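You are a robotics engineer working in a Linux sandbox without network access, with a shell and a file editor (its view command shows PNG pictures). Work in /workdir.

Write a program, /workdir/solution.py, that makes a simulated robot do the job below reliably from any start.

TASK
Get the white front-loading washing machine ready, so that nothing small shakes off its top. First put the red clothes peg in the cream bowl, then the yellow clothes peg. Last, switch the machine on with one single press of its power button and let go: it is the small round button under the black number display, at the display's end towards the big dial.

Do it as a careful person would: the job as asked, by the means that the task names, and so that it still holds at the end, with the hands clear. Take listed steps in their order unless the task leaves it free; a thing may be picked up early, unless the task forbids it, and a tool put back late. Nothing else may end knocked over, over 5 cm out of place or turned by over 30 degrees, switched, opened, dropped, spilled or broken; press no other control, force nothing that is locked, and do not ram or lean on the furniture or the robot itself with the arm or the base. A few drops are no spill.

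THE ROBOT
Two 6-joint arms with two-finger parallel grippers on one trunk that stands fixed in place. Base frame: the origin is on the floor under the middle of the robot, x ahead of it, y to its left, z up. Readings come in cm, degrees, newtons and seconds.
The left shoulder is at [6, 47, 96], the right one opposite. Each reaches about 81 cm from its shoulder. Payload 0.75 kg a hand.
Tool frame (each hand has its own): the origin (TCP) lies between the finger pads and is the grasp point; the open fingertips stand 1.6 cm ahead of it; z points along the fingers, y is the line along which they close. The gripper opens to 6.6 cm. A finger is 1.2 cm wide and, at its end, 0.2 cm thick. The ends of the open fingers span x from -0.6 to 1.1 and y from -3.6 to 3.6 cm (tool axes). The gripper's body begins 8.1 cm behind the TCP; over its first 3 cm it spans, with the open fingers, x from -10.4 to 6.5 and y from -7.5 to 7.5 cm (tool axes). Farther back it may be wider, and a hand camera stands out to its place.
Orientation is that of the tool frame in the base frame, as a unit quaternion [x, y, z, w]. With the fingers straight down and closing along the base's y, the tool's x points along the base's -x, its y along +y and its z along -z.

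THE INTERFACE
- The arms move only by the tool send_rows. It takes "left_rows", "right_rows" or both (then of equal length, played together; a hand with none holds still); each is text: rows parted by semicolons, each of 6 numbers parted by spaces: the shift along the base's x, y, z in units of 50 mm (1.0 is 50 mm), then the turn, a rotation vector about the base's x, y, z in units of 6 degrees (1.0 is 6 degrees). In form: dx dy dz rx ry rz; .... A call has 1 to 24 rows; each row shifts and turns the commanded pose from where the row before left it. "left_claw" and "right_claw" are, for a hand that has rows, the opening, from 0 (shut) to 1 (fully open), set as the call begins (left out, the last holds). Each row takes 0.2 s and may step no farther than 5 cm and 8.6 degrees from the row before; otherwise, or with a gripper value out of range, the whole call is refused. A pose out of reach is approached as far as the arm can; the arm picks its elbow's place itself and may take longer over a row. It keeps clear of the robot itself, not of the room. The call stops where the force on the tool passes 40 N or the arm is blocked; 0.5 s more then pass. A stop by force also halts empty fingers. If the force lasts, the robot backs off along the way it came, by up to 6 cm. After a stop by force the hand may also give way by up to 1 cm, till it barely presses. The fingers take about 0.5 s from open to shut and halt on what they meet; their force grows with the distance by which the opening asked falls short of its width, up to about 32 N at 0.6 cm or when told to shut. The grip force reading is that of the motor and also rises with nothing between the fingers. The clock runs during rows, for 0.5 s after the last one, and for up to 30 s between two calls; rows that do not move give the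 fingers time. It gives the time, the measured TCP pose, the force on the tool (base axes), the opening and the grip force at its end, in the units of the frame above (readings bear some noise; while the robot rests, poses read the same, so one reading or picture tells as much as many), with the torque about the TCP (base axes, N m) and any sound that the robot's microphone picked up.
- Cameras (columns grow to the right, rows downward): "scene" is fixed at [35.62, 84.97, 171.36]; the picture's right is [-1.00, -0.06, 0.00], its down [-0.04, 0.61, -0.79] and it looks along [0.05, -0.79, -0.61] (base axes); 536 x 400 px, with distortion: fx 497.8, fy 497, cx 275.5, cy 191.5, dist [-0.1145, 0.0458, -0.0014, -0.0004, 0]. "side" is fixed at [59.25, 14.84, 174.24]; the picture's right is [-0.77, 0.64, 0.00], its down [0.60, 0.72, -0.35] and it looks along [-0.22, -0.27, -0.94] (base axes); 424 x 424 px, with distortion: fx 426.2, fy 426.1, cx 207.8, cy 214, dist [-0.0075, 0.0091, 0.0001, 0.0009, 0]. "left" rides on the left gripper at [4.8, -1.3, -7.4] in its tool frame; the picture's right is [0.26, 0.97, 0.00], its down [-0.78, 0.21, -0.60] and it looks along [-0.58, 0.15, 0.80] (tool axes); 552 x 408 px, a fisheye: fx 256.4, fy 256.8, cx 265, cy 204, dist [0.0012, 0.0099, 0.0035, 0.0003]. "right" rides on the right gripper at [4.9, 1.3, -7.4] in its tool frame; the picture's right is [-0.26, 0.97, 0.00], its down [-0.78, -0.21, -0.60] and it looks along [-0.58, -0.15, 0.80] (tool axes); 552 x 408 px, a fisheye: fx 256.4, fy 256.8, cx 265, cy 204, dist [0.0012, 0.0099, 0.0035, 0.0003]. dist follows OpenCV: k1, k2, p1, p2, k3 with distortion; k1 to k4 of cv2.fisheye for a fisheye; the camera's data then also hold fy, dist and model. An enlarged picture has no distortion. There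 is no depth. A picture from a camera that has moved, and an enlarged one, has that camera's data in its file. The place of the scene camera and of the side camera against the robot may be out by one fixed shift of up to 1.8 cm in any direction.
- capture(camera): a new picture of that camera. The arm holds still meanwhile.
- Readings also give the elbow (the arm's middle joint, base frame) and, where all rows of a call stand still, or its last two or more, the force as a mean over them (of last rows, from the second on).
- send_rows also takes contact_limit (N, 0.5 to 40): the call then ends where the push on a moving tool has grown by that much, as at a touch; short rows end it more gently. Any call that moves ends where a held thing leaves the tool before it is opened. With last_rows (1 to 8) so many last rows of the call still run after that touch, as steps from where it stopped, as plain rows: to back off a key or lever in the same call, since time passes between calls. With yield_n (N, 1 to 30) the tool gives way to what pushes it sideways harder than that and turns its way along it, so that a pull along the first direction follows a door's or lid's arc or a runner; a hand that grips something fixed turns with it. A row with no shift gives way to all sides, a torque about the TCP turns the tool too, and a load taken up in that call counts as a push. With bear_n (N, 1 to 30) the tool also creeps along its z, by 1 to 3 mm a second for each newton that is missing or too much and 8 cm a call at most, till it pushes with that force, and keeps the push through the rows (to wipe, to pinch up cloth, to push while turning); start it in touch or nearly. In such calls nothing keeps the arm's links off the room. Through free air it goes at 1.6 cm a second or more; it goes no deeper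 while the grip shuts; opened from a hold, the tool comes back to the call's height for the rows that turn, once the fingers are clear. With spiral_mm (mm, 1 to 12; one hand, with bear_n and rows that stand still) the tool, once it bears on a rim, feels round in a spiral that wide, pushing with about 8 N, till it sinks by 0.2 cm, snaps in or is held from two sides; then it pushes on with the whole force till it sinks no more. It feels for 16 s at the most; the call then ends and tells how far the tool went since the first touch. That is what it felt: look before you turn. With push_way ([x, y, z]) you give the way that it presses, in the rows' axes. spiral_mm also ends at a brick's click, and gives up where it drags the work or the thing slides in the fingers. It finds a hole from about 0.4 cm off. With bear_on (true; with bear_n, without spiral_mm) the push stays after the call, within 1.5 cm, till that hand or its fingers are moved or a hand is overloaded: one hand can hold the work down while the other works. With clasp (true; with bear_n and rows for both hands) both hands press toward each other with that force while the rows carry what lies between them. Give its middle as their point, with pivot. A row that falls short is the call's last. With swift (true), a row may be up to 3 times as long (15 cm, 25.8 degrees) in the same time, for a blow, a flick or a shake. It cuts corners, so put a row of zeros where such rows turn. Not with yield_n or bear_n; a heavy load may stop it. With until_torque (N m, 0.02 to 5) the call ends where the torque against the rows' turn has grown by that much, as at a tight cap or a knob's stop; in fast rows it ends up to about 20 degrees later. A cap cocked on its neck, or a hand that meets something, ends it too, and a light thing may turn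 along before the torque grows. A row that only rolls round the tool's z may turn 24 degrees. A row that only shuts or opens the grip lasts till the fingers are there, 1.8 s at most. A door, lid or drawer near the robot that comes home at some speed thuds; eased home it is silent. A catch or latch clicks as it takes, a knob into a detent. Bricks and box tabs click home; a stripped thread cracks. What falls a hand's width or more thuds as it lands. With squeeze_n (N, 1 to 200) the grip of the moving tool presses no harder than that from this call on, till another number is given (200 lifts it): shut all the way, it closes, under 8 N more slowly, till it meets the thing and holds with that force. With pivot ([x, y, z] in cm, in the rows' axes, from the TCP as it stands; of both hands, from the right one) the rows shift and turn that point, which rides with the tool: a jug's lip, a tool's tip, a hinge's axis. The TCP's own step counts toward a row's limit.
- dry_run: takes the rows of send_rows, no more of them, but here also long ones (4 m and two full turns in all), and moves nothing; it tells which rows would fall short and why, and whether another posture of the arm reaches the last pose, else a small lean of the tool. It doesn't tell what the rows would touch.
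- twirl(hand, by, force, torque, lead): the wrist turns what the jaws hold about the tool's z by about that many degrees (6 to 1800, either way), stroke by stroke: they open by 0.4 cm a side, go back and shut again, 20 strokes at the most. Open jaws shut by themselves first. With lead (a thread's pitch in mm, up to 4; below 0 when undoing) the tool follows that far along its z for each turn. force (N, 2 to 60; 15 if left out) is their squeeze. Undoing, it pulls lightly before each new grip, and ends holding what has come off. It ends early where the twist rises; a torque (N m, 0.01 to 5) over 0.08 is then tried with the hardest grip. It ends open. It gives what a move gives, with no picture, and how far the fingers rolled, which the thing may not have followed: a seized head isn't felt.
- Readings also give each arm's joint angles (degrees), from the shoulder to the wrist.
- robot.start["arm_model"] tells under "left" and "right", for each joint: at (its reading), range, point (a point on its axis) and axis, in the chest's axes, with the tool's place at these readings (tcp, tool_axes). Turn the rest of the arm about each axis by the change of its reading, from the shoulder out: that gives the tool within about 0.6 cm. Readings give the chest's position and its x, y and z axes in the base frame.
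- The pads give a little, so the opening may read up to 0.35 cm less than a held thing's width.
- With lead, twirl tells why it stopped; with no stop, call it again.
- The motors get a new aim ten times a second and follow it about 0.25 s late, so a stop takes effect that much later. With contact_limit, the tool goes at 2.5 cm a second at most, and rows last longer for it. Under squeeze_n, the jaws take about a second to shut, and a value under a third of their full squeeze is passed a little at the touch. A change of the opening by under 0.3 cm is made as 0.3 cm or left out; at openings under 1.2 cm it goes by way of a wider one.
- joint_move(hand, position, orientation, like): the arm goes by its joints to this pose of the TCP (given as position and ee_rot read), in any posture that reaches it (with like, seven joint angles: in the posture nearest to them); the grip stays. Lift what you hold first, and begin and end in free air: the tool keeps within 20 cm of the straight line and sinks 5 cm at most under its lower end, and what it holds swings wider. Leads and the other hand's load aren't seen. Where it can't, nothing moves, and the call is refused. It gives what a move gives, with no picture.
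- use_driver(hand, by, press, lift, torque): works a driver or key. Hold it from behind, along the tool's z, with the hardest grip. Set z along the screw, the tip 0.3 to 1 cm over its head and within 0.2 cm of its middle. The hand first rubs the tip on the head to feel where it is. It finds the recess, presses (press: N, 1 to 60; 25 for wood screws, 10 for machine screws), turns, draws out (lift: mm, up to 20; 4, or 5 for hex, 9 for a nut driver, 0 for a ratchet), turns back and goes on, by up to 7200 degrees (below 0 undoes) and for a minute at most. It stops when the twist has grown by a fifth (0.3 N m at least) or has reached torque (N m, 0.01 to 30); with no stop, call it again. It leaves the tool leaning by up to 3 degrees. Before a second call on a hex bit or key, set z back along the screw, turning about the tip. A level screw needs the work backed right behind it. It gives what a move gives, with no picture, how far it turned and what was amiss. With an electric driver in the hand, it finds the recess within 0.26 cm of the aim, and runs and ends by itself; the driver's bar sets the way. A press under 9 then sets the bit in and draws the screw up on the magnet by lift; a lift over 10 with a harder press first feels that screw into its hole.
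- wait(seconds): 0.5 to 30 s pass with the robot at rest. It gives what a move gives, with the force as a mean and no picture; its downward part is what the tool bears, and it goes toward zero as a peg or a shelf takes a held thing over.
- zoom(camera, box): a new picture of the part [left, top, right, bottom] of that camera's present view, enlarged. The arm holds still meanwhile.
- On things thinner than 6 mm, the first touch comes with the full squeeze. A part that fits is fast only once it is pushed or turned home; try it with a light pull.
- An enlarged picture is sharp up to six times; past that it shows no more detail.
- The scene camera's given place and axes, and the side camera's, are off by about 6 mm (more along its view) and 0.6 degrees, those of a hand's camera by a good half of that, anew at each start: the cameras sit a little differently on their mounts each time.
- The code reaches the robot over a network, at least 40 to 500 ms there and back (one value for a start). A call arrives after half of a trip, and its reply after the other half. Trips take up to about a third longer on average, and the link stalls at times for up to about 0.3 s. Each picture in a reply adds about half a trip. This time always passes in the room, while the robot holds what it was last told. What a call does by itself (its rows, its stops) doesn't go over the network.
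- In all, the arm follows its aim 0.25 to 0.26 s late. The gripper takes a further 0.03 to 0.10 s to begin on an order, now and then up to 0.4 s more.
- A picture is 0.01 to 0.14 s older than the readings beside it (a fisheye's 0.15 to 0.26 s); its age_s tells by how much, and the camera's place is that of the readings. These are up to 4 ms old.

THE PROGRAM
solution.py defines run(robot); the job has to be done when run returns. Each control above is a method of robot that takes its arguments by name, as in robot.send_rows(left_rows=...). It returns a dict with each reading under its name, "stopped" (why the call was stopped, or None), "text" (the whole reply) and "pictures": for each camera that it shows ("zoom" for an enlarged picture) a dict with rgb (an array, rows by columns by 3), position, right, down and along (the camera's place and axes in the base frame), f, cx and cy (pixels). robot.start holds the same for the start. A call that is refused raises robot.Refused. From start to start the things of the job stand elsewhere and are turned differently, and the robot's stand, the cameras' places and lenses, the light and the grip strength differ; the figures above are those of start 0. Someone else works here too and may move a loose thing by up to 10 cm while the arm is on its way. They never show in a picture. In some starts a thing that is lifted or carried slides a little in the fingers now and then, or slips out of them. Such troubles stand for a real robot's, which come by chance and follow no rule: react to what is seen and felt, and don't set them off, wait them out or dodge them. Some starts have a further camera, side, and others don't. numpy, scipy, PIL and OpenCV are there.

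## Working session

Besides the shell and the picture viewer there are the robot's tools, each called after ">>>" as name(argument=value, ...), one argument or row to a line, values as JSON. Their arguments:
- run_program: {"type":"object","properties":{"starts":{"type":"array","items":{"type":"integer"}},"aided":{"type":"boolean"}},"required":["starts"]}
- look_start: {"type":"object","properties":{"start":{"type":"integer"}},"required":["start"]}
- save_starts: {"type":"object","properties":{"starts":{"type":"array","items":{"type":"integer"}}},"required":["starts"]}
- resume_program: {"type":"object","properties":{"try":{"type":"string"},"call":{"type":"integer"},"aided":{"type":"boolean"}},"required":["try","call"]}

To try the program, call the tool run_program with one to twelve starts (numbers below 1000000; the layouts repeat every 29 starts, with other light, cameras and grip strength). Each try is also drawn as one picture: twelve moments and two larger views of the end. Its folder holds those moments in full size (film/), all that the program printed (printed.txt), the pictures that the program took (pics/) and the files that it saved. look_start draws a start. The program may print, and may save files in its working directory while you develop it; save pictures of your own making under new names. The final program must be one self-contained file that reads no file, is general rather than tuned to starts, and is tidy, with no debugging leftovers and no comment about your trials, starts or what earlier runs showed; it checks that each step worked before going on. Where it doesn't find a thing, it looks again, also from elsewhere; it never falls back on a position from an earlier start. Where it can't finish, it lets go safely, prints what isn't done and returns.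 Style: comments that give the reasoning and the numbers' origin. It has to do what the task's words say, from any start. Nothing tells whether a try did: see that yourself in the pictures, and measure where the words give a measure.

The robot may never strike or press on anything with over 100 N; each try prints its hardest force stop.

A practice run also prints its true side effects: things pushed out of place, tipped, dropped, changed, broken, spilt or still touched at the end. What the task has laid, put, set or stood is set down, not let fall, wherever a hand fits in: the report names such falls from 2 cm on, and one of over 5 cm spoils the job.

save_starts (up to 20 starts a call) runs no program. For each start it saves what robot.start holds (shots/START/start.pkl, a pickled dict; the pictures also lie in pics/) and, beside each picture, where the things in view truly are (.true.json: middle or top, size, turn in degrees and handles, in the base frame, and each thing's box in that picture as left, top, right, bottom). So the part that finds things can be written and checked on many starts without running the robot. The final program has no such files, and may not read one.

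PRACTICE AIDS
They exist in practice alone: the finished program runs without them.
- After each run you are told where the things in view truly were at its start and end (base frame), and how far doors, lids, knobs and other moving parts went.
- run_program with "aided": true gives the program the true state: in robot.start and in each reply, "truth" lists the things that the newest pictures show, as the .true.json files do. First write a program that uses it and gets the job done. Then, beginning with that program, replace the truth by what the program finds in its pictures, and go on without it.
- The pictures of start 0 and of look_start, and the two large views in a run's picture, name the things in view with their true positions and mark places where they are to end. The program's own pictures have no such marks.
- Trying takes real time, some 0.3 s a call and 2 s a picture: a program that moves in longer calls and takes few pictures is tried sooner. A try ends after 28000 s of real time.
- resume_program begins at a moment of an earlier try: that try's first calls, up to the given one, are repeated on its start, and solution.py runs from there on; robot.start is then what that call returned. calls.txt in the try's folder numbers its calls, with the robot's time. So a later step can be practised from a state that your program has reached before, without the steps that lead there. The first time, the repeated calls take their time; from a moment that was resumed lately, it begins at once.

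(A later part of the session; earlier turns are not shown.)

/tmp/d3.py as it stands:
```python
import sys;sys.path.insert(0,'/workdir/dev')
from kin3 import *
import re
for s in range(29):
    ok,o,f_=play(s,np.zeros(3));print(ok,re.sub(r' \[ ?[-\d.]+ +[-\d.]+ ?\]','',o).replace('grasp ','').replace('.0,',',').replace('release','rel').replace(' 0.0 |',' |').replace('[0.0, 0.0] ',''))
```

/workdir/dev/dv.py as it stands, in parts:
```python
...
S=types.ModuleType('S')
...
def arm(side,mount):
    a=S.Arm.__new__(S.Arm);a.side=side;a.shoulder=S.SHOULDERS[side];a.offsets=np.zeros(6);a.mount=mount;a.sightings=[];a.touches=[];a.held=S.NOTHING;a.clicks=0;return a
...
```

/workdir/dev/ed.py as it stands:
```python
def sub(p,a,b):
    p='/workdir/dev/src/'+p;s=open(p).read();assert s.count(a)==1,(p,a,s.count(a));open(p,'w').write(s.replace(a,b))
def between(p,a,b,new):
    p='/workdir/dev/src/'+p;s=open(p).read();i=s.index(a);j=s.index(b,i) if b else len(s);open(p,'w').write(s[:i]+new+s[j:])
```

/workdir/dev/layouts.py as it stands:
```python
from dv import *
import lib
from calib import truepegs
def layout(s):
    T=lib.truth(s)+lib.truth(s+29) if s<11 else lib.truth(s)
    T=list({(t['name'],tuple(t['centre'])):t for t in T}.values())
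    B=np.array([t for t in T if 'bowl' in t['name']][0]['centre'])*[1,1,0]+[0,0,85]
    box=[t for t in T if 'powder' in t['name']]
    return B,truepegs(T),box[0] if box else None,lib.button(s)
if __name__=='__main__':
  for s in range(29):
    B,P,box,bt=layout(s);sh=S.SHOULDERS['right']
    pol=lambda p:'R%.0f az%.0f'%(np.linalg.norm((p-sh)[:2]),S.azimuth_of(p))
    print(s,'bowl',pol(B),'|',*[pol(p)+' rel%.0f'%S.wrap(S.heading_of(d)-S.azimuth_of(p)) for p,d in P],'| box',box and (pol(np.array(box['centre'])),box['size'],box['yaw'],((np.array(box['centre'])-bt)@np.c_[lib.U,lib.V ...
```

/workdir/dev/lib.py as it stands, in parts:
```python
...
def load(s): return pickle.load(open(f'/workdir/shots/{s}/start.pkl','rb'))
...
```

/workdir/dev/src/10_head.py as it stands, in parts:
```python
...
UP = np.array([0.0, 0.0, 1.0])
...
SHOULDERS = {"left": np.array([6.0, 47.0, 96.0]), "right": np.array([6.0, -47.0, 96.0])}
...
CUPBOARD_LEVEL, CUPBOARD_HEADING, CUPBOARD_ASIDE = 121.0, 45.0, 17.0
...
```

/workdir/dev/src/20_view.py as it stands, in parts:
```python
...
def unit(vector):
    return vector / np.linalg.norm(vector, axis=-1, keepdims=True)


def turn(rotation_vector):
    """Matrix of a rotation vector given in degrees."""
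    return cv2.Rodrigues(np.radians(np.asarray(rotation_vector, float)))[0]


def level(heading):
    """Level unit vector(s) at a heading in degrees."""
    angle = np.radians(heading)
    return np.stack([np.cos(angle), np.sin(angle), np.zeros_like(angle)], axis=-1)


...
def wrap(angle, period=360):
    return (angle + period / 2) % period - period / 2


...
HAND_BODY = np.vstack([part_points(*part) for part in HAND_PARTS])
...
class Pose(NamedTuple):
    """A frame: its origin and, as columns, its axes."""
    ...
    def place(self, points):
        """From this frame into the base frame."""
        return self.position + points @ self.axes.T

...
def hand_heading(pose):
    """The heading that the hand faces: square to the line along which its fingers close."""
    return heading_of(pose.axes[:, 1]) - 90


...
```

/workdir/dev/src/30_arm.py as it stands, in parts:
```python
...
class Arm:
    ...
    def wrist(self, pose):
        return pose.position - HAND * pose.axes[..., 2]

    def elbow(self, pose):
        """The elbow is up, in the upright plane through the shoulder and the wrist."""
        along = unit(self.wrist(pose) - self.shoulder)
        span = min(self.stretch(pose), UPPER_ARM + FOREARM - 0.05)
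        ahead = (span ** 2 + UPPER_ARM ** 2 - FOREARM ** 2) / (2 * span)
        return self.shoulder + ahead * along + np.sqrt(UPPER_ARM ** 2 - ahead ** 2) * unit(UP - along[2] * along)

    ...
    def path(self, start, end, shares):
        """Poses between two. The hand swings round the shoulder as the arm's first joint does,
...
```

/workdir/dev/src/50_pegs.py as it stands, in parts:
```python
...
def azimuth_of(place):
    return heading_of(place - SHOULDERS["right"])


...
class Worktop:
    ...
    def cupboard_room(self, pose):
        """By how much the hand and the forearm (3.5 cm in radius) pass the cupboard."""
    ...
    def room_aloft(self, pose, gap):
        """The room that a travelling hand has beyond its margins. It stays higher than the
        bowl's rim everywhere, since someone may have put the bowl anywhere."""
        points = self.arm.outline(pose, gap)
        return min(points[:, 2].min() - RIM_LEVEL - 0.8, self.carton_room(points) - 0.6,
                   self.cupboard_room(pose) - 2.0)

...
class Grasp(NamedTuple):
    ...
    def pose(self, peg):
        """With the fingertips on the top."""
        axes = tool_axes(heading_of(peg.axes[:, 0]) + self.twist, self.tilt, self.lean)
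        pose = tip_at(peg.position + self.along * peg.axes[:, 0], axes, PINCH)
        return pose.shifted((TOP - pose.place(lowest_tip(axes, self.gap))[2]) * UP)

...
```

>>> run_program(
  starts=[4,19,20,21],
  aided=true,
)

```text
start 4: the program ran to its end; ended at 250 s after 138 calls; force stops 0; side effects: none; picture: runs/026_start4/film.png
truly, at the start (base frame, cm): clothes peg middle [50.9, -22.6, 85.5], turned 38.0 degrees; crumb bowl middle [62.9, -10.5, 88.2], turned 139.0 degrees; clothes peg middle [56.0, -2.5, 85.5], turned 50.0 degrees; washing machine power button middle [35.6, -4.5, 76.0], slid to -0.0 (shut 0.0, open 0.2); clothes peg jaw middle [50.5, -21.9, 85.5], turned to -0.0 degrees (shut 0.0, open 14.0); right laundry drawer middle [47.3, -43.0, 129.6], slid to 0.0 (shut 0.0, open 21.8); washing machine program dial middle [46.0, 7.0, 77.6], turned to 0.0 degrees (shut 0.0, open 315.0); washing machine start button middle [28.2, -11.9, 76.0], slid to -0.0 (shut 0.0, open 0.2); clothes peg jaw middle [55.5, -1.9, 85.5], turned to -0.0 degrees (shut 0.0, open 14.0); washing powder box middle [68.9, 12.4, 97.5], turned -135.0 degrees
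truly, at the end (base frame, cm): clothes peg middle [61.8, -6.7, 85.9], turned 35.0 degrees; crumb bowl middle [61.4, -6.3, 88.2], turned 140.0 degrees; clothes peg middle [62.1, -7.7, 85.9], turned 34.0 degrees; washing machine power button middle [35.6, -4.5, 76.0], slid to -0.0 (shut 0.0, open 0.2); washing machine start button middle [28.2, -11.9, 76.0], slid to -0.0 (shut 0.0, open 0.2); washing machine program dial middle [46.0, 7.0, 77.6], turned to 0.0 degrees (shut 0.0, open 315.0); right laundry drawer middle [47.3, -43.0, 129.6], slid to 0.0 (shut 0.0, open 21.8); clothes peg jaw middle [62.2, -7.5, 86.7], turned to -0.0 degrees (shut 0.0, open 14.0); clothes peg jaw middle [61.5, -5.9, 85.9], turned to -0.0 degrees (shut 0.0, open 14.0); washing powder box middle [68.9, 12.4, 97.5], turned -135.0 degrees
truly, parts that move: washing machine power button slides from 0 (shut) to 2 (open) mm: -0 at the start, -0 to 0.8 on the way, -0 at the end; clothes peg jaw turns from 0 (shut) to 14 (open) degrees: -0 at the start, -0 to -0 on the way, -0 at the end; right laundry drawer slides from 0 (shut) to 218 (open) mm: 0 at the start, 0 to 0 on the way, 0 at the end; washing machine program dial turns from 0 (shut) to 315 (open) degrees: 0 at the start, 0 to 0 on the way, 0 at the end; washing machine start button slides from 0 (shut) to 2 (open) mm: -0 at the start, -0 to -0 on the way, -0 at the end; clothes peg jaw turns from 0 (shut) to 14 (open) degrees: -0 at the start, -0 to -0 on the way, -0 at the end; washing machine soap drawer slides from 0 (shut) to 200 (open) mm: 0 at the start, 0 to 0 on the way, 0 at the end; clothes peg jaw turns from 0 (shut) to 14 (open) degrees: -0 at the start, -0 to -0 on the way, -0 at the end
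   rim 0.36 -4.5
HOOK 4.5 [[60.6, -6.9, 88.2]]
grasp r [ 51.  -22.3] 38 [0.5, 0.0, 30.0, 0.0, 3.8] 0.0
   shut 1.06 True [ 0.26 -0.21 -0.06]
release 1.7 tilt 34 58.3
in r 6.1 
   rim 0.36 6
grasp y [55.9 -2.6] 50 [0.5, -15.0, 40.0, 0.0, 4.2] 0.0
   shut 1.01 True [ 0.36 -0.29  0.  ]
release 2.3 tilt 40 56.7
in y 7.1 [0.26 0.28 0.52]
   rim 0.36 -6.021449427482797
  CALL 133 None click
   pressed 1 0.09 [-0.71 -0.04 -0.37]
lit 0.46
Both pegs are in the bowl, and the machine is on.
calls 138 views 42

start 19: the program ran to its end; ended at 257 s after 144 calls; force stops 2, the hardest at 40 N; side effects: none; picture: runs/026_start19/film.png
truly, at the start (base frame, cm): clothes peg middle [45.0, -22.9, 85.5], turned 47.0 degrees; crumb bowl middle [62.3, -8.3, 88.2], turned 130.0 degrees; clothes peg middle [57.3, 4.5, 85.5], turned -121.0 degrees; washing machine power button middle [42.7, -4.5, 76.0], slid to -0.0 (shut 0.0, open 0.2); clothes peg jaw middle [44.5, -22.2, 85.5], turned to -0.0 degrees (shut 0.0, open 14.0); washing machine start button middle [35.3, -11.9, 76.0], slid to -0.0 (shut 0.0, open 0.2); right laundry drawer middle [54.4, -43.1, 129.6], slid to 0.0 (shut 0.0, open 21.8); clothes peg jaw middle [57.9, 3.9, 85.5], turned to -0.0 degrees (shut 0.0, open 14.0); washing machine program dial middle [53.1, 7.0, 77.6], turned to 0.0 degrees (shut 0.0, open 315.0); washing powder box middle [67.5, 14.6, 97.5], turned -135.0 degrees
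truly, at the end (base frame, cm): clothes peg middle [61.4, -4.1, 85.9], turned 39.0 degrees; crumb bowl middle [61.0, -3.6, 88.2], turned 126.0 degrees; clothes peg middle [60.5, -3.0, 85.9], turned -140.0 degrees; washing machine power button middle [42.7, -4.5, 76.0], slid to -0.0 (shut 0.0, open 0.2); washing machine start button middle [35.3, -11.9, 76.0], slid to -0.0 (shut 0.0, open 0.2); right laundry drawer middle [54.4, -43.1, 129.6], slid to 0.0 (shut 0.0, open 21.8); clothes peg jaw middle [59.9, -2.5, 86.3], turned to -0.0 degrees (shut 0.0, open 14.0); clothes peg jaw middle [61.0, -3.4, 85.9], turned to -0.0 degrees (shut 0.0, open 14.0); washing machine program dial middle [53.1, 7.0, 77.6], turned to 0.0 degrees (shut 0.0, open 315.0); washing powder box middle [67.5, 14.6, 97.5], turned -135.0 degrees
truly, parts that move: washing machine power button slides from 0 (shut) to 2 (open) mm: -0 at the start, -0 to 2 on the way, -0 at the end; clothes peg jaw turns from 0 (shut) to 14 (open) degrees: -0 at the start, -0 to -0 on the way, -0 at the end; washing machine start button slides from 0 (shut) to 2 (open) mm: -0 at the start, -0 to -0 on the way, -0 at the end; right laundry drawer slides from 0 (shut) to 218 (open) mm: 0 at the start, 0 to 0 on the way, 0 at the end; clothes peg jaw turns from 0 (shut) to 14 (open) degrees: -0 at the start, -0 to -0 on the way, -0 at the end; washing machine program dial turns from 0 (shut) to 315 (open) degrees: 0 at the start, 0 to 0 on the way, 0 at the end; washing machine soap drawer slides from 0 (shut) to 200 (open) mm: 0 at the start, 0 to 0 on the way, 0 at the end; clothes peg jaw turns from 0 (shut) to 14 (open) degrees: -0 at the start, -0 to -0 on the way, -0 at the end
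   rim 0.65 -4.5
HOOK 4.5 [[59.9, -4.1, 88.2]]
grasp r [ 44.6 -22.2] 49 [0.5, 0.0, 30.0, 0.0, 3.8] 0.0
   shut 1.06 True [ 0.23 -0.07 -0.05]
release 1.6 tilt 34 58.7
  CALL 57 stopped in row 7 (right hand): the force on the tool passed its limit  None
  CALL 59 stopped in row 2 (right hand): the force on the tool passed its limit  None
in r 6.8 
   rim 0.72 6
grasp y [57.   4.3] -121 [0.5, 150.0, 50.0, 0.0, 4.7] 0.0
   shut 1.14 True [ 0.27 -0.19 -0.01]
release 3.0 tilt 40 57.3
in y 10.0 [0.23 0.32 0.5 ]
   rim 0.84 -6.084486077712434
  CALL 139 None click
   pressed 1 0.12 [-0.45 -0.01 -0.25]
lit 0.4
Both pegs are in the bowl, and the machine is on.
calls 144 views 39

start 20: the program ran to its end; ended at 251 s after 132 calls; force stops 0; side effects: crumb bowl was pushed out of place; picture: runs/026_start20/film.png
truly, at the start (base frame, cm): clothes peg middle [52.1, -21.2, 85.5], turned -98.0 degrees; crumb bowl middle [67.4, -8.8, 88.2], turned 22.0 degrees; clothes peg middle [59.6, 2.8, 85.5], turned -139.0 degrees; washing machine power button middle [39.2, -1.0, 76.0], slid to -0.0 (shut 0.0, open 0.2); right laundry drawer middle [50.8, -39.5, 129.6], slid to 0.0 (shut 0.0, open 21.8); clothes peg jaw middle [52.9, -21.5, 85.5], turned to -0.0 degrees (shut 0.0, open 14.0); washing machine start button middle [31.7, -8.4, 76.0], slid to -0.0 (shut 0.0, open 0.2); washing machine program dial middle [49.5, 10.6, 77.6], turned to 0.0 degrees (shut 0.0, open 315.0); clothes peg jaw middle [60.0, 2.1, 85.5], turned to -0.0 degrees (shut 0.0, open 14.0)
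truly, at the end (base frame, cm): clothes peg middle [63.0, -2.9, 85.9], turned -137.0 degrees; crumb bowl middle [63.5, -3.1, 88.2], turned 40.0 degrees; clothes peg middle [63.6, -2.8, 87.0], turned -148.0 degrees; washing machine power button middle [39.2, -1.0, 76.0], slid to -0.0 (shut 0.0, open 0.2); washing machine start button middle [31.7, -8.4, 76.0], slid to -0.0 (shut 0.0, open 0.2); washing machine program dial middle [49.5, 10.6, 77.6], turned to 0.0 degrees (shut 0.0, open 315.0); right laundry drawer middle [50.8, -39.5, 129.6], slid to 0.0 (shut 0.0, open 21.8); clothes peg jaw middle [63.5, -3.6, 85.9], turned to -0.0 degrees (shut 0.0, open 14.0); clothes peg jaw middle [63.9, -3.6, 86.9], turned to -0.0 degrees (shut 0.0, open 14.0)
truly, parts that move: washing machine power button slides from 0 (shut) to 2 (open) mm: -0 at the start, -0 to 1.1 on the way, -0 at the end; right laundry drawer slides from 0 (shut) to 218 (open) mm: 0 at the start, 0 to 0 on the way, 0 at the end; clothes peg jaw turns from 0 (shut) to 14 (open) degrees: -0 at the start, -0 to -0 on the way, -0 at the end; washing machine start button slides from 0 (shut) to 2 (open) mm: -0 at the start, -0 to -0 on the way, -0 at the end; washing machine program dial turns from 0 (shut) to 315 (open) degrees: 0 at the start, 0 to 0 on the way, 0 at the end; clothes peg jaw turns from 0 (shut) to 14 (open) degrees: -0 at the start, -0 to -0 on the way, -0 at the end; clothes peg jaw turns from 0 (shut) to 14 (open) degrees: -0 at the start, -0 to -0 on the way, -0 at the end; washing machine soap drawer slides from 0 (shut) to 200 (open) mm: 0 at the start, 0 to 0 on the way, 0 at the end
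   rim 0.55 -7
HOOK 7 [[63.3, -3.3, 88.2]]
grasp r [ 52.7 -21.8] -98 [0.5, 180.0, 15.0, 0.0, 3.8] 0.0
   shut 1.2 True [0.12 0.22 0.12]
release 3.6 tilt 48 58.9
in r 5.6 
   rim 0.41 6
grasp y [60.3  2. ] -139 [0.5, 170.0, 50.0, 0.0, 4.1] 0.0
   shut 1.22 True [ 0.35 -0.24  0.18]
release 3.4 tilt 46 58.5
in y 7.5 [0.26 0.29 0.53]
   rim 0.6 -5.995617778754457
  CALL 127 None click
   pressed 1 0.09 [-1.34 -0.   -0.24]
lit 0.4
Both pegs are in the bowl, and the machine is on.
calls 132 views 41

start 21: the program ran to its end; ended at 319 s after 144 calls; force stops 0; side effects: crumb bowl was pushed out of place; picture: runs/026_start21/film.png
truly, at the start (base frame, cm): clothes peg middle [52.1, -28.0, 85.5], turned 106.0 degrees; crumb bowl middle [64.0, -15.9, 88.2], turned 27.0 degrees; clothes peg middle [58.5, -3.4, 85.5], turned 6.0 degrees; washing machine power button middle [39.2, -1.0, 76.0], slid to -0.0 (shut 0.0, open 0.2); clothes peg jaw middle [51.2, -28.1, 85.5], turned to -0.0 degrees (shut 0.0, open 14.0); washing machine start button middle [31.7, -8.4, 76.0], slid to -0.0 (shut 0.0, open 0.2); right laundry drawer middle [50.8, -39.5, 129.6], slid to 0.0 (shut 0.0, open 21.8); washing machine program dial middle [49.5, 10.6, 77.6], turned to 0.0 degrees (shut 0.0, open 315.0); washing powder box middle [65.3, 8.7, 97.5], turned -135.0 degrees; clothes peg jaw middle [58.5, -2.6, 85.5], turned to -0.0 degrees (shut 0.0, open 14.0)
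truly, at the end (base frame, cm): clothes peg middle [52.1, -28.0, 85.5], turned 106.0 degrees; crumb bowl middle [56.0, -12.1, 88.2], turned 29.0 degrees; clothes peg middle [58.5, -3.4, 85.5], turned 6.0 degrees; washing machine power button middle [39.2, -1.0, 76.0], slid to -0.0 (shut 0.0, open 0.2); clothes peg jaw middle [51.2, -28.1, 85.5], turned to -0.0 degrees (shut 0.0, open 14.0); washing machine start button middle [31.7, -8.4, 76.0], slid to -0.0 (shut 0.0, open 0.2); right laundry drawer middle [50.8, -39.5, 129.6], slid to 0.0 (shut 0.0, open 21.8); clothes peg jaw middle [58.5, -2.6, 85.5], turned to -0.0 degrees (shut 0.0, open 14.0); washing machine program dial middle [49.5, 10.6, 77.6], turned to 0.0 degrees (shut 0.0, open 315.0); washing powder box middle [65.3, 8.7, 97.5], turned -135.0 degrees
truly, parts that move: washing machine power button slides from 0 (shut) to 2 (open) mm: -0 at the start, -0 to -0 on the way, -0 at the end; clothes peg jaw turns from 0 (shut) to 14 (open) degrees: -0 at the start, -0 to -0 on the way, -0 at the end; washing machine start button slides from 0 (shut) to 2 (open) mm: -0 at the start, -0 to -0 on the way, -0 at the end; right laundry drawer slides from 0 (shut) to 218 (open) mm: 0 at the start, 0 to 0 on the way, 0 at the end; washing machine program dial turns from 0 (shut) to 315 (open) degrees: 0 at the start, 0 to 0 on the way, 0 at the end; clothes peg jaw turns from 0 (shut) to 14 (open) degrees: -0 at the start, -0 to -0 on the way, -0 at the end; washing machine soap drawer slides from 0 (shut) to 200 (open) mm: 0 at the start, 0 to 0 on the way, 0 at the end
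.
in r 0.0 
in r 0.0 
grasp r [ 51.6 -28. ] 106 [0.5, 0.0, 50.0, 0.0, 3.8] 0.0
  CALL 71 stopped in row 5 (right hand): the arm was blocked (upper arm on somet None
Trying again, since the right arm was stopped (stopped in row 5 (right hand): the arm was blocked (upper arm on something outside); the commanded pose is now the measured one).
in r 0.0 
in r 0.0 
grasp r [ 51.6 -28. ] 106 [0.5, 0.0, 50.0, 0.0, 3.8] 0.0
  CALL 83 stopped in row 5 (right hand): the arm was blocked (upper arm on somet None
Trying again, since the right arm was stopped (stopped in row 5 (right hand): the arm was blocked (upper arm on something outside); the commanded pose is now the measured one).
in r 0.0 
in r 0.0 
grasp r [ 51.6 -28. ] 106 [0.5, 0.0, 50.0, 0.0, 3.8] 0.0
  CALL 94 stopped in row 5 (right hand): the arm was blocked (upper arm on somet None
Trying again, since the right arm was stopped (stopped in row 5 (right hand): the arm was blocked (upper arm on something outside); the commanded pose is now the measured one).
in r 0.0 
in r 0.0 
grasp r [ 51.6 -28. ] 106 [0.5, 0.0, 50.0, 0.0, 3.8] 0.0
  CALL 106 stopped in row 5 (right hand): the arm was blocked (upper arm on somet None
Trying again, since the right arm was stopped (stopped in row 5 (right hand): the arm was blocked (upper arm on something outside); the commanded pose is now the measured one).
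in r 0.0 
in r 0.0 
grasp r [ 51.6 -28. ] 106 [0.5, 0.0, 50.0, 0.0, 3.8] 0.0
  CALL 118 stopped in row 5 (right hand): the arm was blocked (upper arm on somet None
Trying again, since the right arm was stopped (stopped in row 5 (right hand): the arm was blocked (upper arm on something outside); the commanded pose is now the measured one).
in r 0.0 
in r 0.0 
grasp r [ 51.6 -28. ] 106 [0.5, 0.0, 50.0, 0.0, 3.8] 0.0
  CALL 130 stopped in row 5 (right hand): the arm was blocked (upper arm on somet None
Trying again, since the right arm was stopped (stopped in row 5 (right hand): the arm was blocked (upper arm on something outside); the commanded pose is now the measured one).
in r 0.0 
in r 0.0 
grasp r [ 51.6 -28. ] 106 [0.5, 0.0, 50.0, 0.0, 3.8] 0.0
  CALL 142 stopped in row 5 (right hand): the arm was blocked (upper arm on somet None
Stopped, since the right arm was stopped (stopped in row 5 (right hand): the arm was blocked (upper arm on something outside); the commanded pose is now the measured one). Not done: the red peg is not in the bowl; the yellow peg is not in the bowl; the machine is not on.
calls 144 views 64
```

```bash
cd /workdir/dev; head -12 ../runs/026_start21/printed.txt | cut -c1-170; cat > mj.py <<'E'
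from dv import *
import sys
from scipy.spatial.transform import Rotation as R
run,lo,hi=sys.argv[1],int(sys.argv[2]),int(sys.argv[3]);a=arm('right',None)
for m in pickle.load(open(f'/workdir/runs/{run}/moves.pkl','rb')):
    k=m['k'].get('right_rows')
    if k and lo<=m['n']<=hi:
        rows=np.array([r.split() for r in k.split(';')],float);A=R.from_quat(m['right_ee_rot']).as_matrix();p=np.array(m['right_position']);P=S.Pose(p,A)
        print(m['n'],len(rows),'d',(rows[:,:3].sum(0)*5).round(1),'t',(rows[:,3:].sum(0)*6).round(),'at',p.round(1),'veer %.0f tilt %.0f'%(S.wrap(S.hand_heading(P)-S.azimuth_of(p)),np.degrees(np.arccos(-A[2,2]))),'elbow',m['right_elbow'],'model',a.elbow(P).round(1),np.round(m['right_joint angles']),'STOP' if m['stopped'] else '')
E
python3 mj.py 026_start21 40 84; python3 mj.py 024_start3 133 136; python3 mj.py 024_start20 145 149
```

```text
   rim 0.0 -10
Trying again, since the fingers missed the bowl's rim.
   follow [-5.75  0.4 ] 0.73 0.18
   rim 0.44 -4.5
HOOK 4.5 [[56.0, -12.1, 88.2]]
grasp r [ 51.6 -28. ] 106 [0.5, 0.0, 50.0, 0.0, 3.8] 0.0
  CALL 60 stopped in row 13 (right hand): the arm was blocked (upper arm on some None
Trying again, since the right arm was stopped (stopped in row 13 (right hand): the arm was blocked (upper arm on something outside); the commanded pose is now the measure
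in r 0.0 
in r 0.0 
grasp r [ 51.6 -28. ] 106 [0.5, 0.0, 50.0, 0.0, 3.8] 0.0
  CALL 71 stopped in row 5 (right hand): the arm was blocked (upper arm on somet None
41 7 d [ 3.8 -7.8 -4. ] t [-9.  8. 14.] at [ 44.8 -27.2  99.1] veer 25 tilt 35 elbow [11.3, -45.2, 126.11] model [ 11.3 -45.3 126.1] [ 18.  -1.   0. 112.  29.  43. -51.] 
44 11 d [ 4.3 -2.3  0. ] t [  9. -12. -35.] at [ 49.7 -29.5  98.8] veer -4 tilt 50 elbow [11.11, -44.82, 126.1] model [ 11.  -44.8 126.1] [ 24.  -1.   0. 120. -20.  12.  24.] 
47 7 d [ 2.8 10.2 -1.5] t [-3.  7. 14.] at [ 52.1 -19.4  97.5] veer 1 tilt 42 elbow [16.9, -40.6, 123.91] model [ 16.9 -40.6 123.9] [ 31.  13.   0. 100.   2.  25.  -2.] 
49 7 d [10.2 -2.3 -1.1] t [ 7. 18.  1.] at [ 62.2 -21.4  96. ] veer 7 tilt 33 elbow [27.8, -39.8, 116.19] model [ 27.8 -39.8 116.2] [ 18.  37.   0.  59.  23.  58. -17.] 
51 9 d [ 0.  -0.  -5.1] t [-0. -0. -0.] at [ 62.5 -21.4  91.6] veer 7 tilt 34 elbow [28.6, -39.6, 115.32] model [ 28.6 -39.7 115.3] [ 18.  40.   0.  64.  26.  52. -21.] 
52 5 d [0. 0. 0.] t [0. 0. 0.] at [ 62.4 -21.4  91.1] veer 7 tilt 34 elbow [28.62, -39.58, 115.21] model [ 28.6 -39.7 115.2] [ 18.  40.   0.  65.  26.  51. -21.] 
53 9 d [-2.3  3.9  0. ] t [0. 0. 0.] at [ 60.7 -18.3  91. ] veer 3 tilt 34 elbow [27.58, -38.2, 115.8] model [ 27.6 -38.3 115.8] [ 22.  38.   0.  67.  24.  47. -17.] 
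54 3 d [-0.5  0.8  0. ] t [0. 0. 0.] at [ 60.3 -17.5  91. ] veer 2 tilt 34 elbow [27.38, -37.9, 115.9] model [ 27.4 -37.9 115.9] [ 23.  38.   0.  68.  24.  47. -16.] 
55 5 d [0. 0. 0.] t [0. 0. 0.] at [ 60.3 -17.5  91. ] veer 2 tilt 34 elbow [27.29, -37.9, 115.9] model [ 27.3 -37.9 115.9] [ 23.  38.   0.  68.  24.  47. -16.] 
56 9 d [0.4 0.2 7.4] t [ 3. -6.  0.] at [ 60.2 -16.8  95.8] veer 3 tilt 37 elbow [25.9, -38.3, 117.6] model [ 25.8 -38.3 117.6] [ 24.  34.   0.  67.  23.  48. -15.] 
57 7 d [-9.6  0.9 -1.2] t [ -9. -12.   2.] at [ 50.8 -15.8  96. ] veer 1 tilt 41 elbow [17.6, -39.11, 123.2] model [ 17.6 -39.1 123.2] [34. 16.  0. 97.  3. 26. -3.] 
59 24 d [-4.7 -2.3 -2.3] t [ 6. -1. 90.] at [ 45.8 -18.2  95.2] veer 90 tilt 51 elbow [27.69, -39.69, 116.3] model [ 27.7 -39.7 116.3] [  18.   37.    0.   69.   47.   93. -113.] 
60 16 d [  7.9 -17.7  -0.1] t [  0.   0. -19.] at [ 51.6 -29.1  95.1] veer 94 tilt 51 elbow [29.49, -45.21, 115.5] model [ 29.5 -45.2 115.5] [   4.   39.    0.   66.   46.   96. -114.] STOP
61 24 d [ 1.1 14.7  2.6] t [ -7.   1. -80.] at [ 53.  -14.5  96.4] veer 1 tilt 40 elbow [19.2, -37.7, 121.99] model [ 19.2 -37.8 122. ] [35. 21.  0. 89. -2. 30.  0.] 
63 4 d [-2.1 -1.4  3.5] t [0. 0. 0.] at [ 51.  -15.8 100.1] veer 0 tilt 40 elbow [16.82, -39.4, 123.59] model [ 16.7 -39.5 123.6] [35. 14.  0. 92. -2. 34.  0.] 
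65 9 d [ -1.  -13.4  -2. ] t [  4.  -7. -18.] at [ 49.8 -29.1  98.7] veer -5 tilt 48 elbow [11.5, -44.42, 125.99] model [ 11.4 -44.4 126. ] [ 25.   0.   0. 118. -25.  16.  28.] 
67 11 d [-4.3  2.3 -0. ] t [-9. 12. 35.] at [ 45.  -27.   99.6] veer 25 tilt 34 elbow [11.3, -45.12, 126.11] model [ 11.2 -45.1 126.1] [ 20.  -1.   0. 110.  25.  43. -48.] 
70 24 d [ 3.6  4.2 -3.9] t [14. -0. 70.] at [ 48.8 -22.7  95.8] veer 93 tilt 50 elbow [28.39, -42.0, 116.22] model [ 28.4 -42.  116.2] [  12.   37.    0.   67.   46.   94. -115.] 
71 8 d [  5.  -12.7   0. ] t [  0.   0. -16.] at [ 51.1 -27.4  95.2] veer 93 tilt 50 elbow [29.0, -44.4, 116.01] model [ 29.  -44.4 115.9] [   7.   38.    0.   67.   46.   94. -115.] STOP
72 24 d [ 1.4 12.3  2.3] t [ -6.   1. -76.] at [ 51.9 -14.4  96.5] veer 7 tilt 40 elbow [18.8, -38.4, 122.4] model [ 18.8 -38.4 122.4] [ 34.  19.   0.  91.   9.  30. -15.] 
73 7 d [0.2 0.6 0.2] t [-0.  0. -6.] at [ 52.3 -13.7  97.8] veer 0 tilt 41 elbow [18.5, -37.78, 122.39] model [ 18.5 -37.8 122.4] [36. 19.  0. 89. -3. 31.  2.] 
75 4 d [-2.1 -1.4  3.5] t [0. 0. 0.] at [ 50.7 -14.8 100.5] veer 0 tilt 40 elbow [16.6, -39.21, 123.59] model [ 16.6 -39.2 123.6] [36. 14.  0. 91. -3. 35.  1.] 
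77 9 d [ -1.  -13.4  -2. ] t [  4.  -7. -18.] at [ 49.4 -28.3  99. ] veer -5 tilt 48 elbow [11.22, -44.39, 125.99] model [ 11.2 -44.4 126. ] [ 26.  -0.   0. 117. -26.  17.  29.] 
79 11 d [-4.3  2.3 -0. ] t [-9. 12. 35.] at [ 44.7 -26.2  99.9] veer 25 tilt 34 elbow [11.1, -45.11, 126.11] model [ 11.1 -45.1 126.1] [ 21.  -1.   0. 110.  24.  44. -47.] 
82 24 d [ 3.7  4.2 -3.9] t [14. -0. 70.] at [ 48.4 -21.8  96. ] veer 93 tilt 50 elbow [28.29, -41.49, 116.2] model [ 28.3 -41.6 116.2] [  14.   38.    0.   67.   46.   94. -115.] 
83 8 d [  5.  -12.7   0. ] t [  0.   0. -16.] at [ 50.9 -26.3  95.9] veer 93 tilt 50 elbow [28.78, -43.89, 116.19] model [ 28.8 -43.9 116.1] [   8.   38.    0.   67.   46.   94. -115.] STOP
84 24 d [ 1.8 11.8  1.8] t [ -6.   3. -83.] at [ 52.8 -14.5  96.3] veer 1 tilt 40 elbow [19.2, -37.69, 121.98] model [ 19.1 -37.8 122. ] [35. 20.  0. 90. -2. 30.  1.] 
133 4 d [ 0.  0. -2.] t [0. 0. 0.] at [ 53.7 -25.5  96. ] veer 126 tilt 45 elbow [33.99, -41.7, 107.21] model [ 34.  -41.7 107.1] [  11.   57.    0.   27.   42.  116. -134.] 
135 12 d [-19.8  -5.7   0.8] t [ 3. -8. -3.] at [ 47.9 -26.6  95.5] veer 124 tilt 45 elbow [28.4, -42.72, 116.39] model [ 28.4 -42.7 116.4] [  11.   37.    0.   66.   39.  101. -147.] STOP
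136 24 d [20.3  4.3  1.7] t [ -0.  14. -94.] at [ 68.1 -22.3  97.2] veer 33 tilt 43 elbow [30.19, -40.38, 113.49] model [ 30.2 -40.4 113.5] [ 15.  44.   0.  49.  28.  53. -52.] 
145 2 d [-3.8 -2.6  0. ] t [0. 0. 0.] at [ 51.6 -21.2 100.3] veer 114 tilt 49 elbow [29.21, -41.51, 115.1] model [ 29.2 -41.5 115.1] [  13.   40.    0.   53.   48.   98. -138.] 
146 6 d [-2.7 -5.5 -4.6] t [-10.  15.   0.] at [ 48.8 -26.8  97.4] veer 117 tilt 48 elbow [29.47, -42.99, 115.12] model [ 29.5 -43.  115.1] [  10.   40.    0.   59.   42.  107. -134.] 
148 24 d [-10.4  -9.1  -0.5] t [-12.   2. -86.] at [ 47.7 -27.5  95.8] veer 111 tilt 49 elbow [28.39, -43.62, 116.5] model [ 28.4 -43.6 116.5] [   9.   37.    0.   68.   41.  101. -132.] STOP
149 24 d [14.9 13.7  2.2] t [ -4.  11. -84.] at [ 62.9 -13.9  97.1] veer 22 tilt 43 elbow [27.69, -37.21, 115.19] model [ 27.7 -37.2 115.2] [ 24.  40.   0.  57.  27.  47. -40.] 
```

View /workdir/runs/026_start21/film.png

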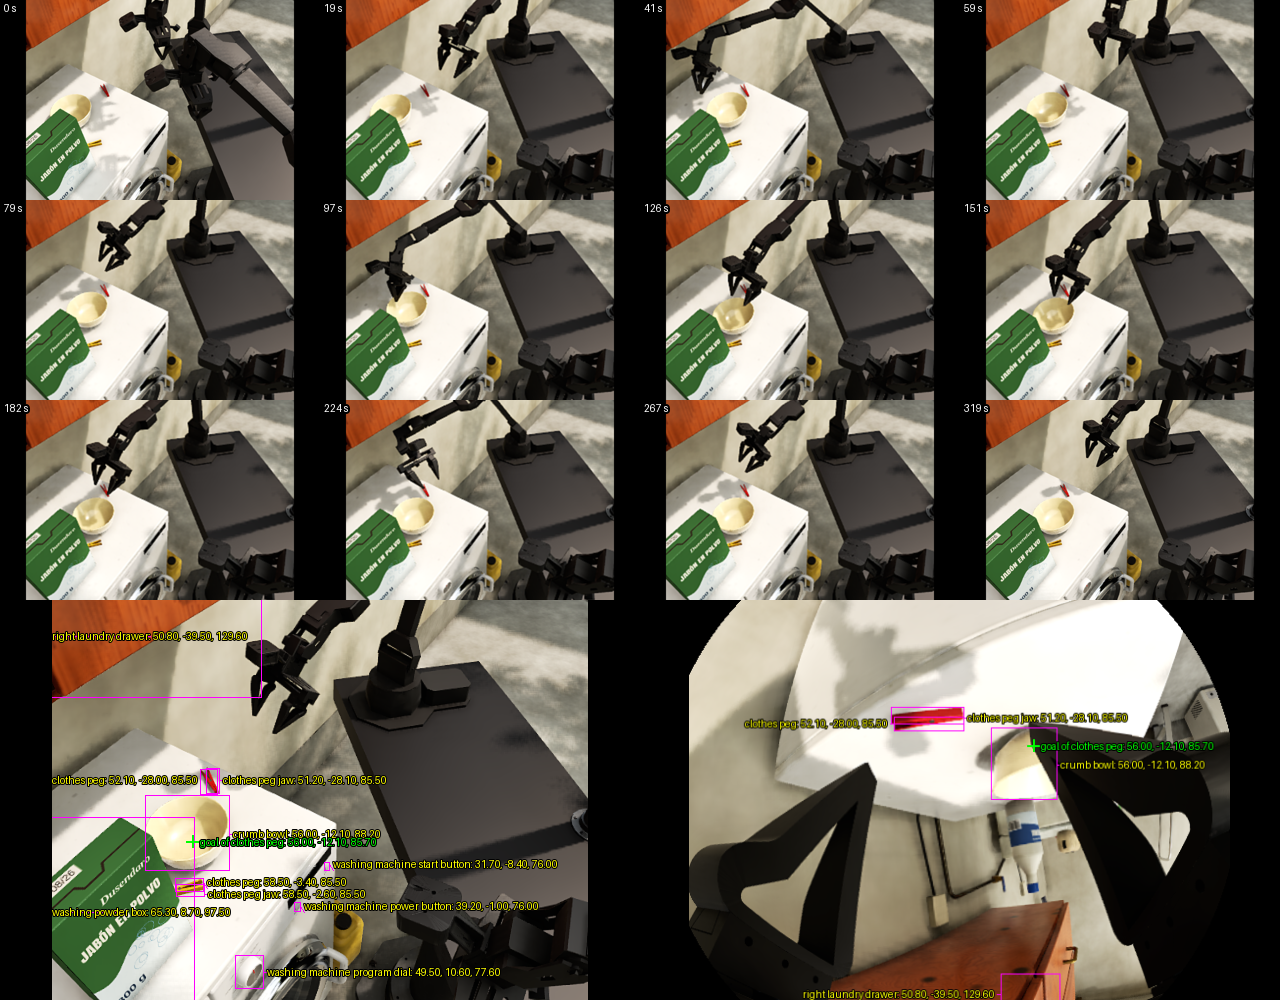

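```bash
cd /workdir/dev; cat > t_up.py <<'E'
from dv import *
import lib,os,re
from layouts import layout
from scipy.spatial.transform import Rotation as R
SH=S.SHOULDERS['right'];rows=[]
for f in sorted(glob.glob('/workdir/runs/0*_start*/moves.pkl')):
    run=f.split('/')[-2];s=int(run.split('start')[1])%29;bt=layout(s)[3]
    if bt is None:continue
    aside=26-(SH-bt)@lib.U
    for m in pickle.load(open(f,'rb')):
        if 'right_rows' in m['k'] and m['n']>6:
            rows.append((run,m['n'],aside,'blocked' in str(m['stopped']) and str(m['stopped']).split('(')[2][:9],np.array(m['right_elbow']),m['right_joint angles']))
def room(e,aside,w):
    d=e-SH;across=S.unit(np.cross(S.UP,d));corner=SH+S.turn(-11.3*across)@d*30/30.58
    P=np.linspace(corner,e,5)-w*across
    before=aside-(P-SH)@S.level(-45)
    return np.hypot(np.maximum(before,0),np.maximum(121-P[:,2],0)).min()
print(len(rows),sorted({round(r[2],1) for r in rows}))
for w in(0,2,3,4,5):
    b=[round(room(r[4],r[2],w),1) for r in rows if r[3]]
    o=sorted((round(room(r[4],r[2],w),1),r[0][:3]+r[0][9:],r[1]) for r in rows if not r[3])
    c=np.array([room(r[4],17,w) for r in rows if not r[3]])
    print(w,b,[(float(a),b_,c_) for a,b_,c_ in o[:8]],np.percentile(c,[.1,.5,1,3,10]))
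print([(r[0],r[1],r[3]) for r in rows if r[3]])
E
python3 t_up.py | sed 's/np.float64//g' | cut -c1-520
```

```text
3903 [(16.9), (21.9), (22.0)]
0 [(5.5), (6.0), (4.6), (5.0), (5.3), (5.3), (5.4), (5.2), (5.2), (5.1)] [(5.8, '02410', 227), (5.9, '02410', 152), (5.9, '02410', 177), (5.9, '02410', 252), (5.9, '02410', 262), (5.9, '02420', 146), (5.9, '0243', 113), (6.0, '02410', 162)] [6.02 6.13 6.6  7.63 9.43]
2 [(4.2), (4.7), (3.5), (3.8), (4.1), (4.1), (4.1), (4.0), (4.0), (3.8)] [(4.5, '02410', 177), (4.5, '02410', 227), (4.5, '02410', 262), (4.6, '02410', 152), (4.6, '02410', 162), (4.6, '02410', 167), (4.6, '02410', 172), (4.6, '02410', 187)] [4.67 4.75 5.21 6.14 7.84]
3 [(3.6), (4.1), (2.9), (3.2), (3.4), (3.4), (3.5), (3.3), (3.3), (3.2)] [(3.9, '02410', 177), (3.9, '02410', 227), (3.9, '02410', 262), (3.9, '02420', 146), (4.0, '02410', 152), (4.0, '02410', 162), (4.0, '02410', 167), (4.0, '02410', 172)] [4.05 4.14 4.56 5.52 7.05]
4 [(3.0), (3.4), (2.3), (2.6), (2.8), (2.8), (2.9), (2.8), (2.8), (2.6)] [(3.2, '02410', 227), (3.2, '02420', 146), (3.3, '02410', 152), (3.3, '02410', 167), (3.3, '02410', 177), (3.3, '02410', 202), (3.3, '02410', 252), (3.3, '02410', 262)] [3.4  3.47 3.87 4.9  6.23]
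5 [(2.4), (2.7), (1.9), (2.0), (2.2), (2.2), (2.2), (2.1), (2.1), (2.0)] [(2.6, '02420', 146), (2.7, '02410', 146), (2.7, '02410', 152), (2.7, '02410', 167), (2.7, '02410', 177), (2.7, '02410', 202), (2.7, '02410', 227), (2.7, '02410', 252)] [2.8  2.87 3.2  4.35 5.48]
[('024_start20', 148, 'upper arm'), ('024_start3', 135, 'upper arm'), ('026_start21', 60, 'upper arm'), ('026_start21', 71, 'upper arm'), ('026_start21', 83, 'upper arm'), ('026_start21', 94, 'upper arm'), ('026_start21', 106, 'upper arm'), ('026_start21', 118, 'upper arm'), ('026_start21', 130, 'upper arm'), ('026_start21', 142, 'upper arm')]
```

```bash
cd /workdir/dev; python3 - <<'E'
from ed import *
between('50_pegs.py','    def cupboard_room(self','    def room_aloft(self','''    def cupboard_room(self, pose):
        """By how much the hand, the forearm (3.5 cm in radius) and the upper arm pass the cupboard.
        The upper arm is L-shaped, with a corner 5.5 cm in radius that lies 6 cm behind the elbow."""
        def distance(points):
            before = CUPBOARD_ASIDE - (points - arm.shoulder) @ level(CUPBOARD_HEADING - 90)
            return np.hypot(np.maximum(before, 0), np.maximum(CUPBOARD_LEVEL - points[:, 2], 0)).min()

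        arm = self.arm
        elbow = arm.elbow(pose)
        upper_arm = elbow - arm.shoulder
        corner = elbow + 6 * unit(np.cross(upper_arm, np.cross(UP, upper_arm)))
        return min(distance(pose.place(HAND_BODY)), distance(np.linspace(elbow, arm.wrist(pose), 16)) - 3.5,
                   distance(np.linspace(corner, elbow, 4)) - 5.5)

''')
E
python3 - <<'E'
import sys;sys.path.insert(0,'/workdir/dev')
from dv import *
SH=S.SHOULDERS['right']
e=np.array([28.8,-43.9,116.2]);d=e-SH;across=S.unit(np.cross(S.UP,d))
print(SH+S.turn(-11.3*across)@d*30/30.58, e+6*S.unit(np.cross(d,np.cross(S.UP,d))))
E
cp /tmp/k1.txt /tmp/k0.txt; python3 /tmp/d3.py > /tmp/k1.txt 2>&1 & python3 kin3.py 6 80 > /tmp/k2.txt 2>&1; wait; grep -v ^True /tmp/k1.txt | cut -c1-230; grep -c laid /tmp/k1.txt; grep -E "^True (7|14|16|20|21|23|26) " /tmp/k1.txt | cut -c1-200; cut -c1-330 /tmp/k2.txt
```

```text
[ 24.09 -44.54 119.86] [ 24.88 -44.43 120.71]
False 15 [0, 0.0] R75 r -127 [0.5, 180, 10, 0, 3.8] | laid -57 | r -57 [2.4, 0, 20, 0, 3.8] | rel 3.4 tilt 58 58.8 | y 160 [0.5, 190, 50, 0, 4.1] | !! there is no free way for  @lay_down/travel
3
True 7 [0, 0.0] R65 r -57 [0.5, 0, 30, 0, 3.8] | rel 1.6 tilt 26 57.9 | y -124 [1.5, 180, 25, 0, 3.8] | rel 2.3 tilt 24 57.6
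True 14 [0, 0.0] R71 r 102 [0.5, 185, 30, 0, 4.0] | rel 3.1 tilt 46 58.5 | y -62 [0.5, 0, 35, 0, 3.8] | rel 2.9 tilt 46 58.5
True 16 [0, 0.0] R68 r 93 [0.5, 0, 5, 0, 3.8] | rel 2.9 tilt 34 57.9 | y 42 [0.5, 0, 40, 0, 3.8] | rel 2.3 tilt 40 56.6
True 20 [0, 0.0] R72 r -98 [0.5, 180, 15, 0, 3.8] | rel 3.6 tilt 48 58.9 | y -139 [1.5, 175, 50, 0, 4.0] | rel 4.0 tilt 42 58.9
True 21 [0, 0.0] R66 r 106 [0.5, 180, 20, 0, 3.8] | rel 1.6 tilt 26 58.0 | y 6 [0.5, 0, 45, 0, 3.8] | rel 2.6 tilt 40 54.4
True 23 [0, 0.0] R71 r 166 [0.5, 180, 30, 0, 3.8] | rel 2.8 tilt 40 58.9 | y 39 [0.5, 0, 35, 0, 3.8] | rel 2.7 tilt 40 58.9
True 26 [0, 0.0] R71 r 150 [0.5, 180, 30, 0, 3.8] | rel 2.8 tilt 40 58.9 | y 176 [0.5, 180, 50, 0, 3.8] | rel 2.9 tilt 40 58.9
15 [6.9, -0.5] R81 grasp r [ 56.2 -24.6] -127 [0.5, 180.0, 10.0, 0.0, 3.8] 0.0 | laid [ 56.2 -24.6] -57 | grasp r [ 56.2 -24.6] -57 [2.4, 0.0, 15.0, 0.0, 3.8] 0.0 | release 4.9 tilt 64 58.1 | grasp y [60.9 -8.7] 160 [0.5, 190.0, 50.0, 0.0, 4.1] 0.0 | !! there is no free way for  @lay_down/travel
1 [-5.0, -5.1] R70 grasp r [ 58.4 -29.8] 135 [0.5, 180.0, 30.0, 0.0, 3.8] 0.0 | release 2.5 tilt 38 58.6 | !! there is no free way for  @set_in_bowl/travel
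23 [-0.9, -5.2] R68 grasp r [ 48.8 -27.3] 166 [0.5, 180.0, 30.0, 0.0, 3.8] 0.0 | release 2.1 tilt 34 58.2 | !! there is no free way for  @set_in_bowl/travel
26 [0.7, -7.8] R69 grasp r [ 47.4 -24.4] 150 [0.5, 180.0, 30.0, 0.0, 3.8] 0.0 | release 2.1 tilt 34 58.7 | !! there is no free way for  @set_in_bowl/travel
26 [3.4, -8.8] R71 grasp r [ 47.4 -24.4] 150 [0.5, 180.0, 30.0, 0.0, 3.8] 0.0 | release 3.1 tilt 46 58.6 | !! there is no free way for  @set_in_bowl/travel
23 [-0.1, -8.0] R69 grasp r [ 48.8 -27.3] 166 [0.5, 180.0, 30.0, 0.0, 3.8] 0.0 | release 2.1 tilt 34 58.3 | !! there is no free way for  @set_in_bowl/travel
15 [7.9, -2.8] R81 grasp r [ 56.2 -24.6] -127 [0.5, 180.0, 10.0, 0.0, 3.8] 0.0 | laid [ 56.2 -24.6] -57 | grasp r [ 56.2 -24.6] -57 [2.4, 0.0, 10.0, 0.0, 3.8] 0.0 | release 4.8 tilt 64 58.0 | grasp y [60.9 -8.7] 160 [0.5, 190.0, 50.0, 0.0, 4.1] 0.0 | !! there is no free way for  @lay_down/travel
7 of 80 laid/drawn [19.  2.]
```

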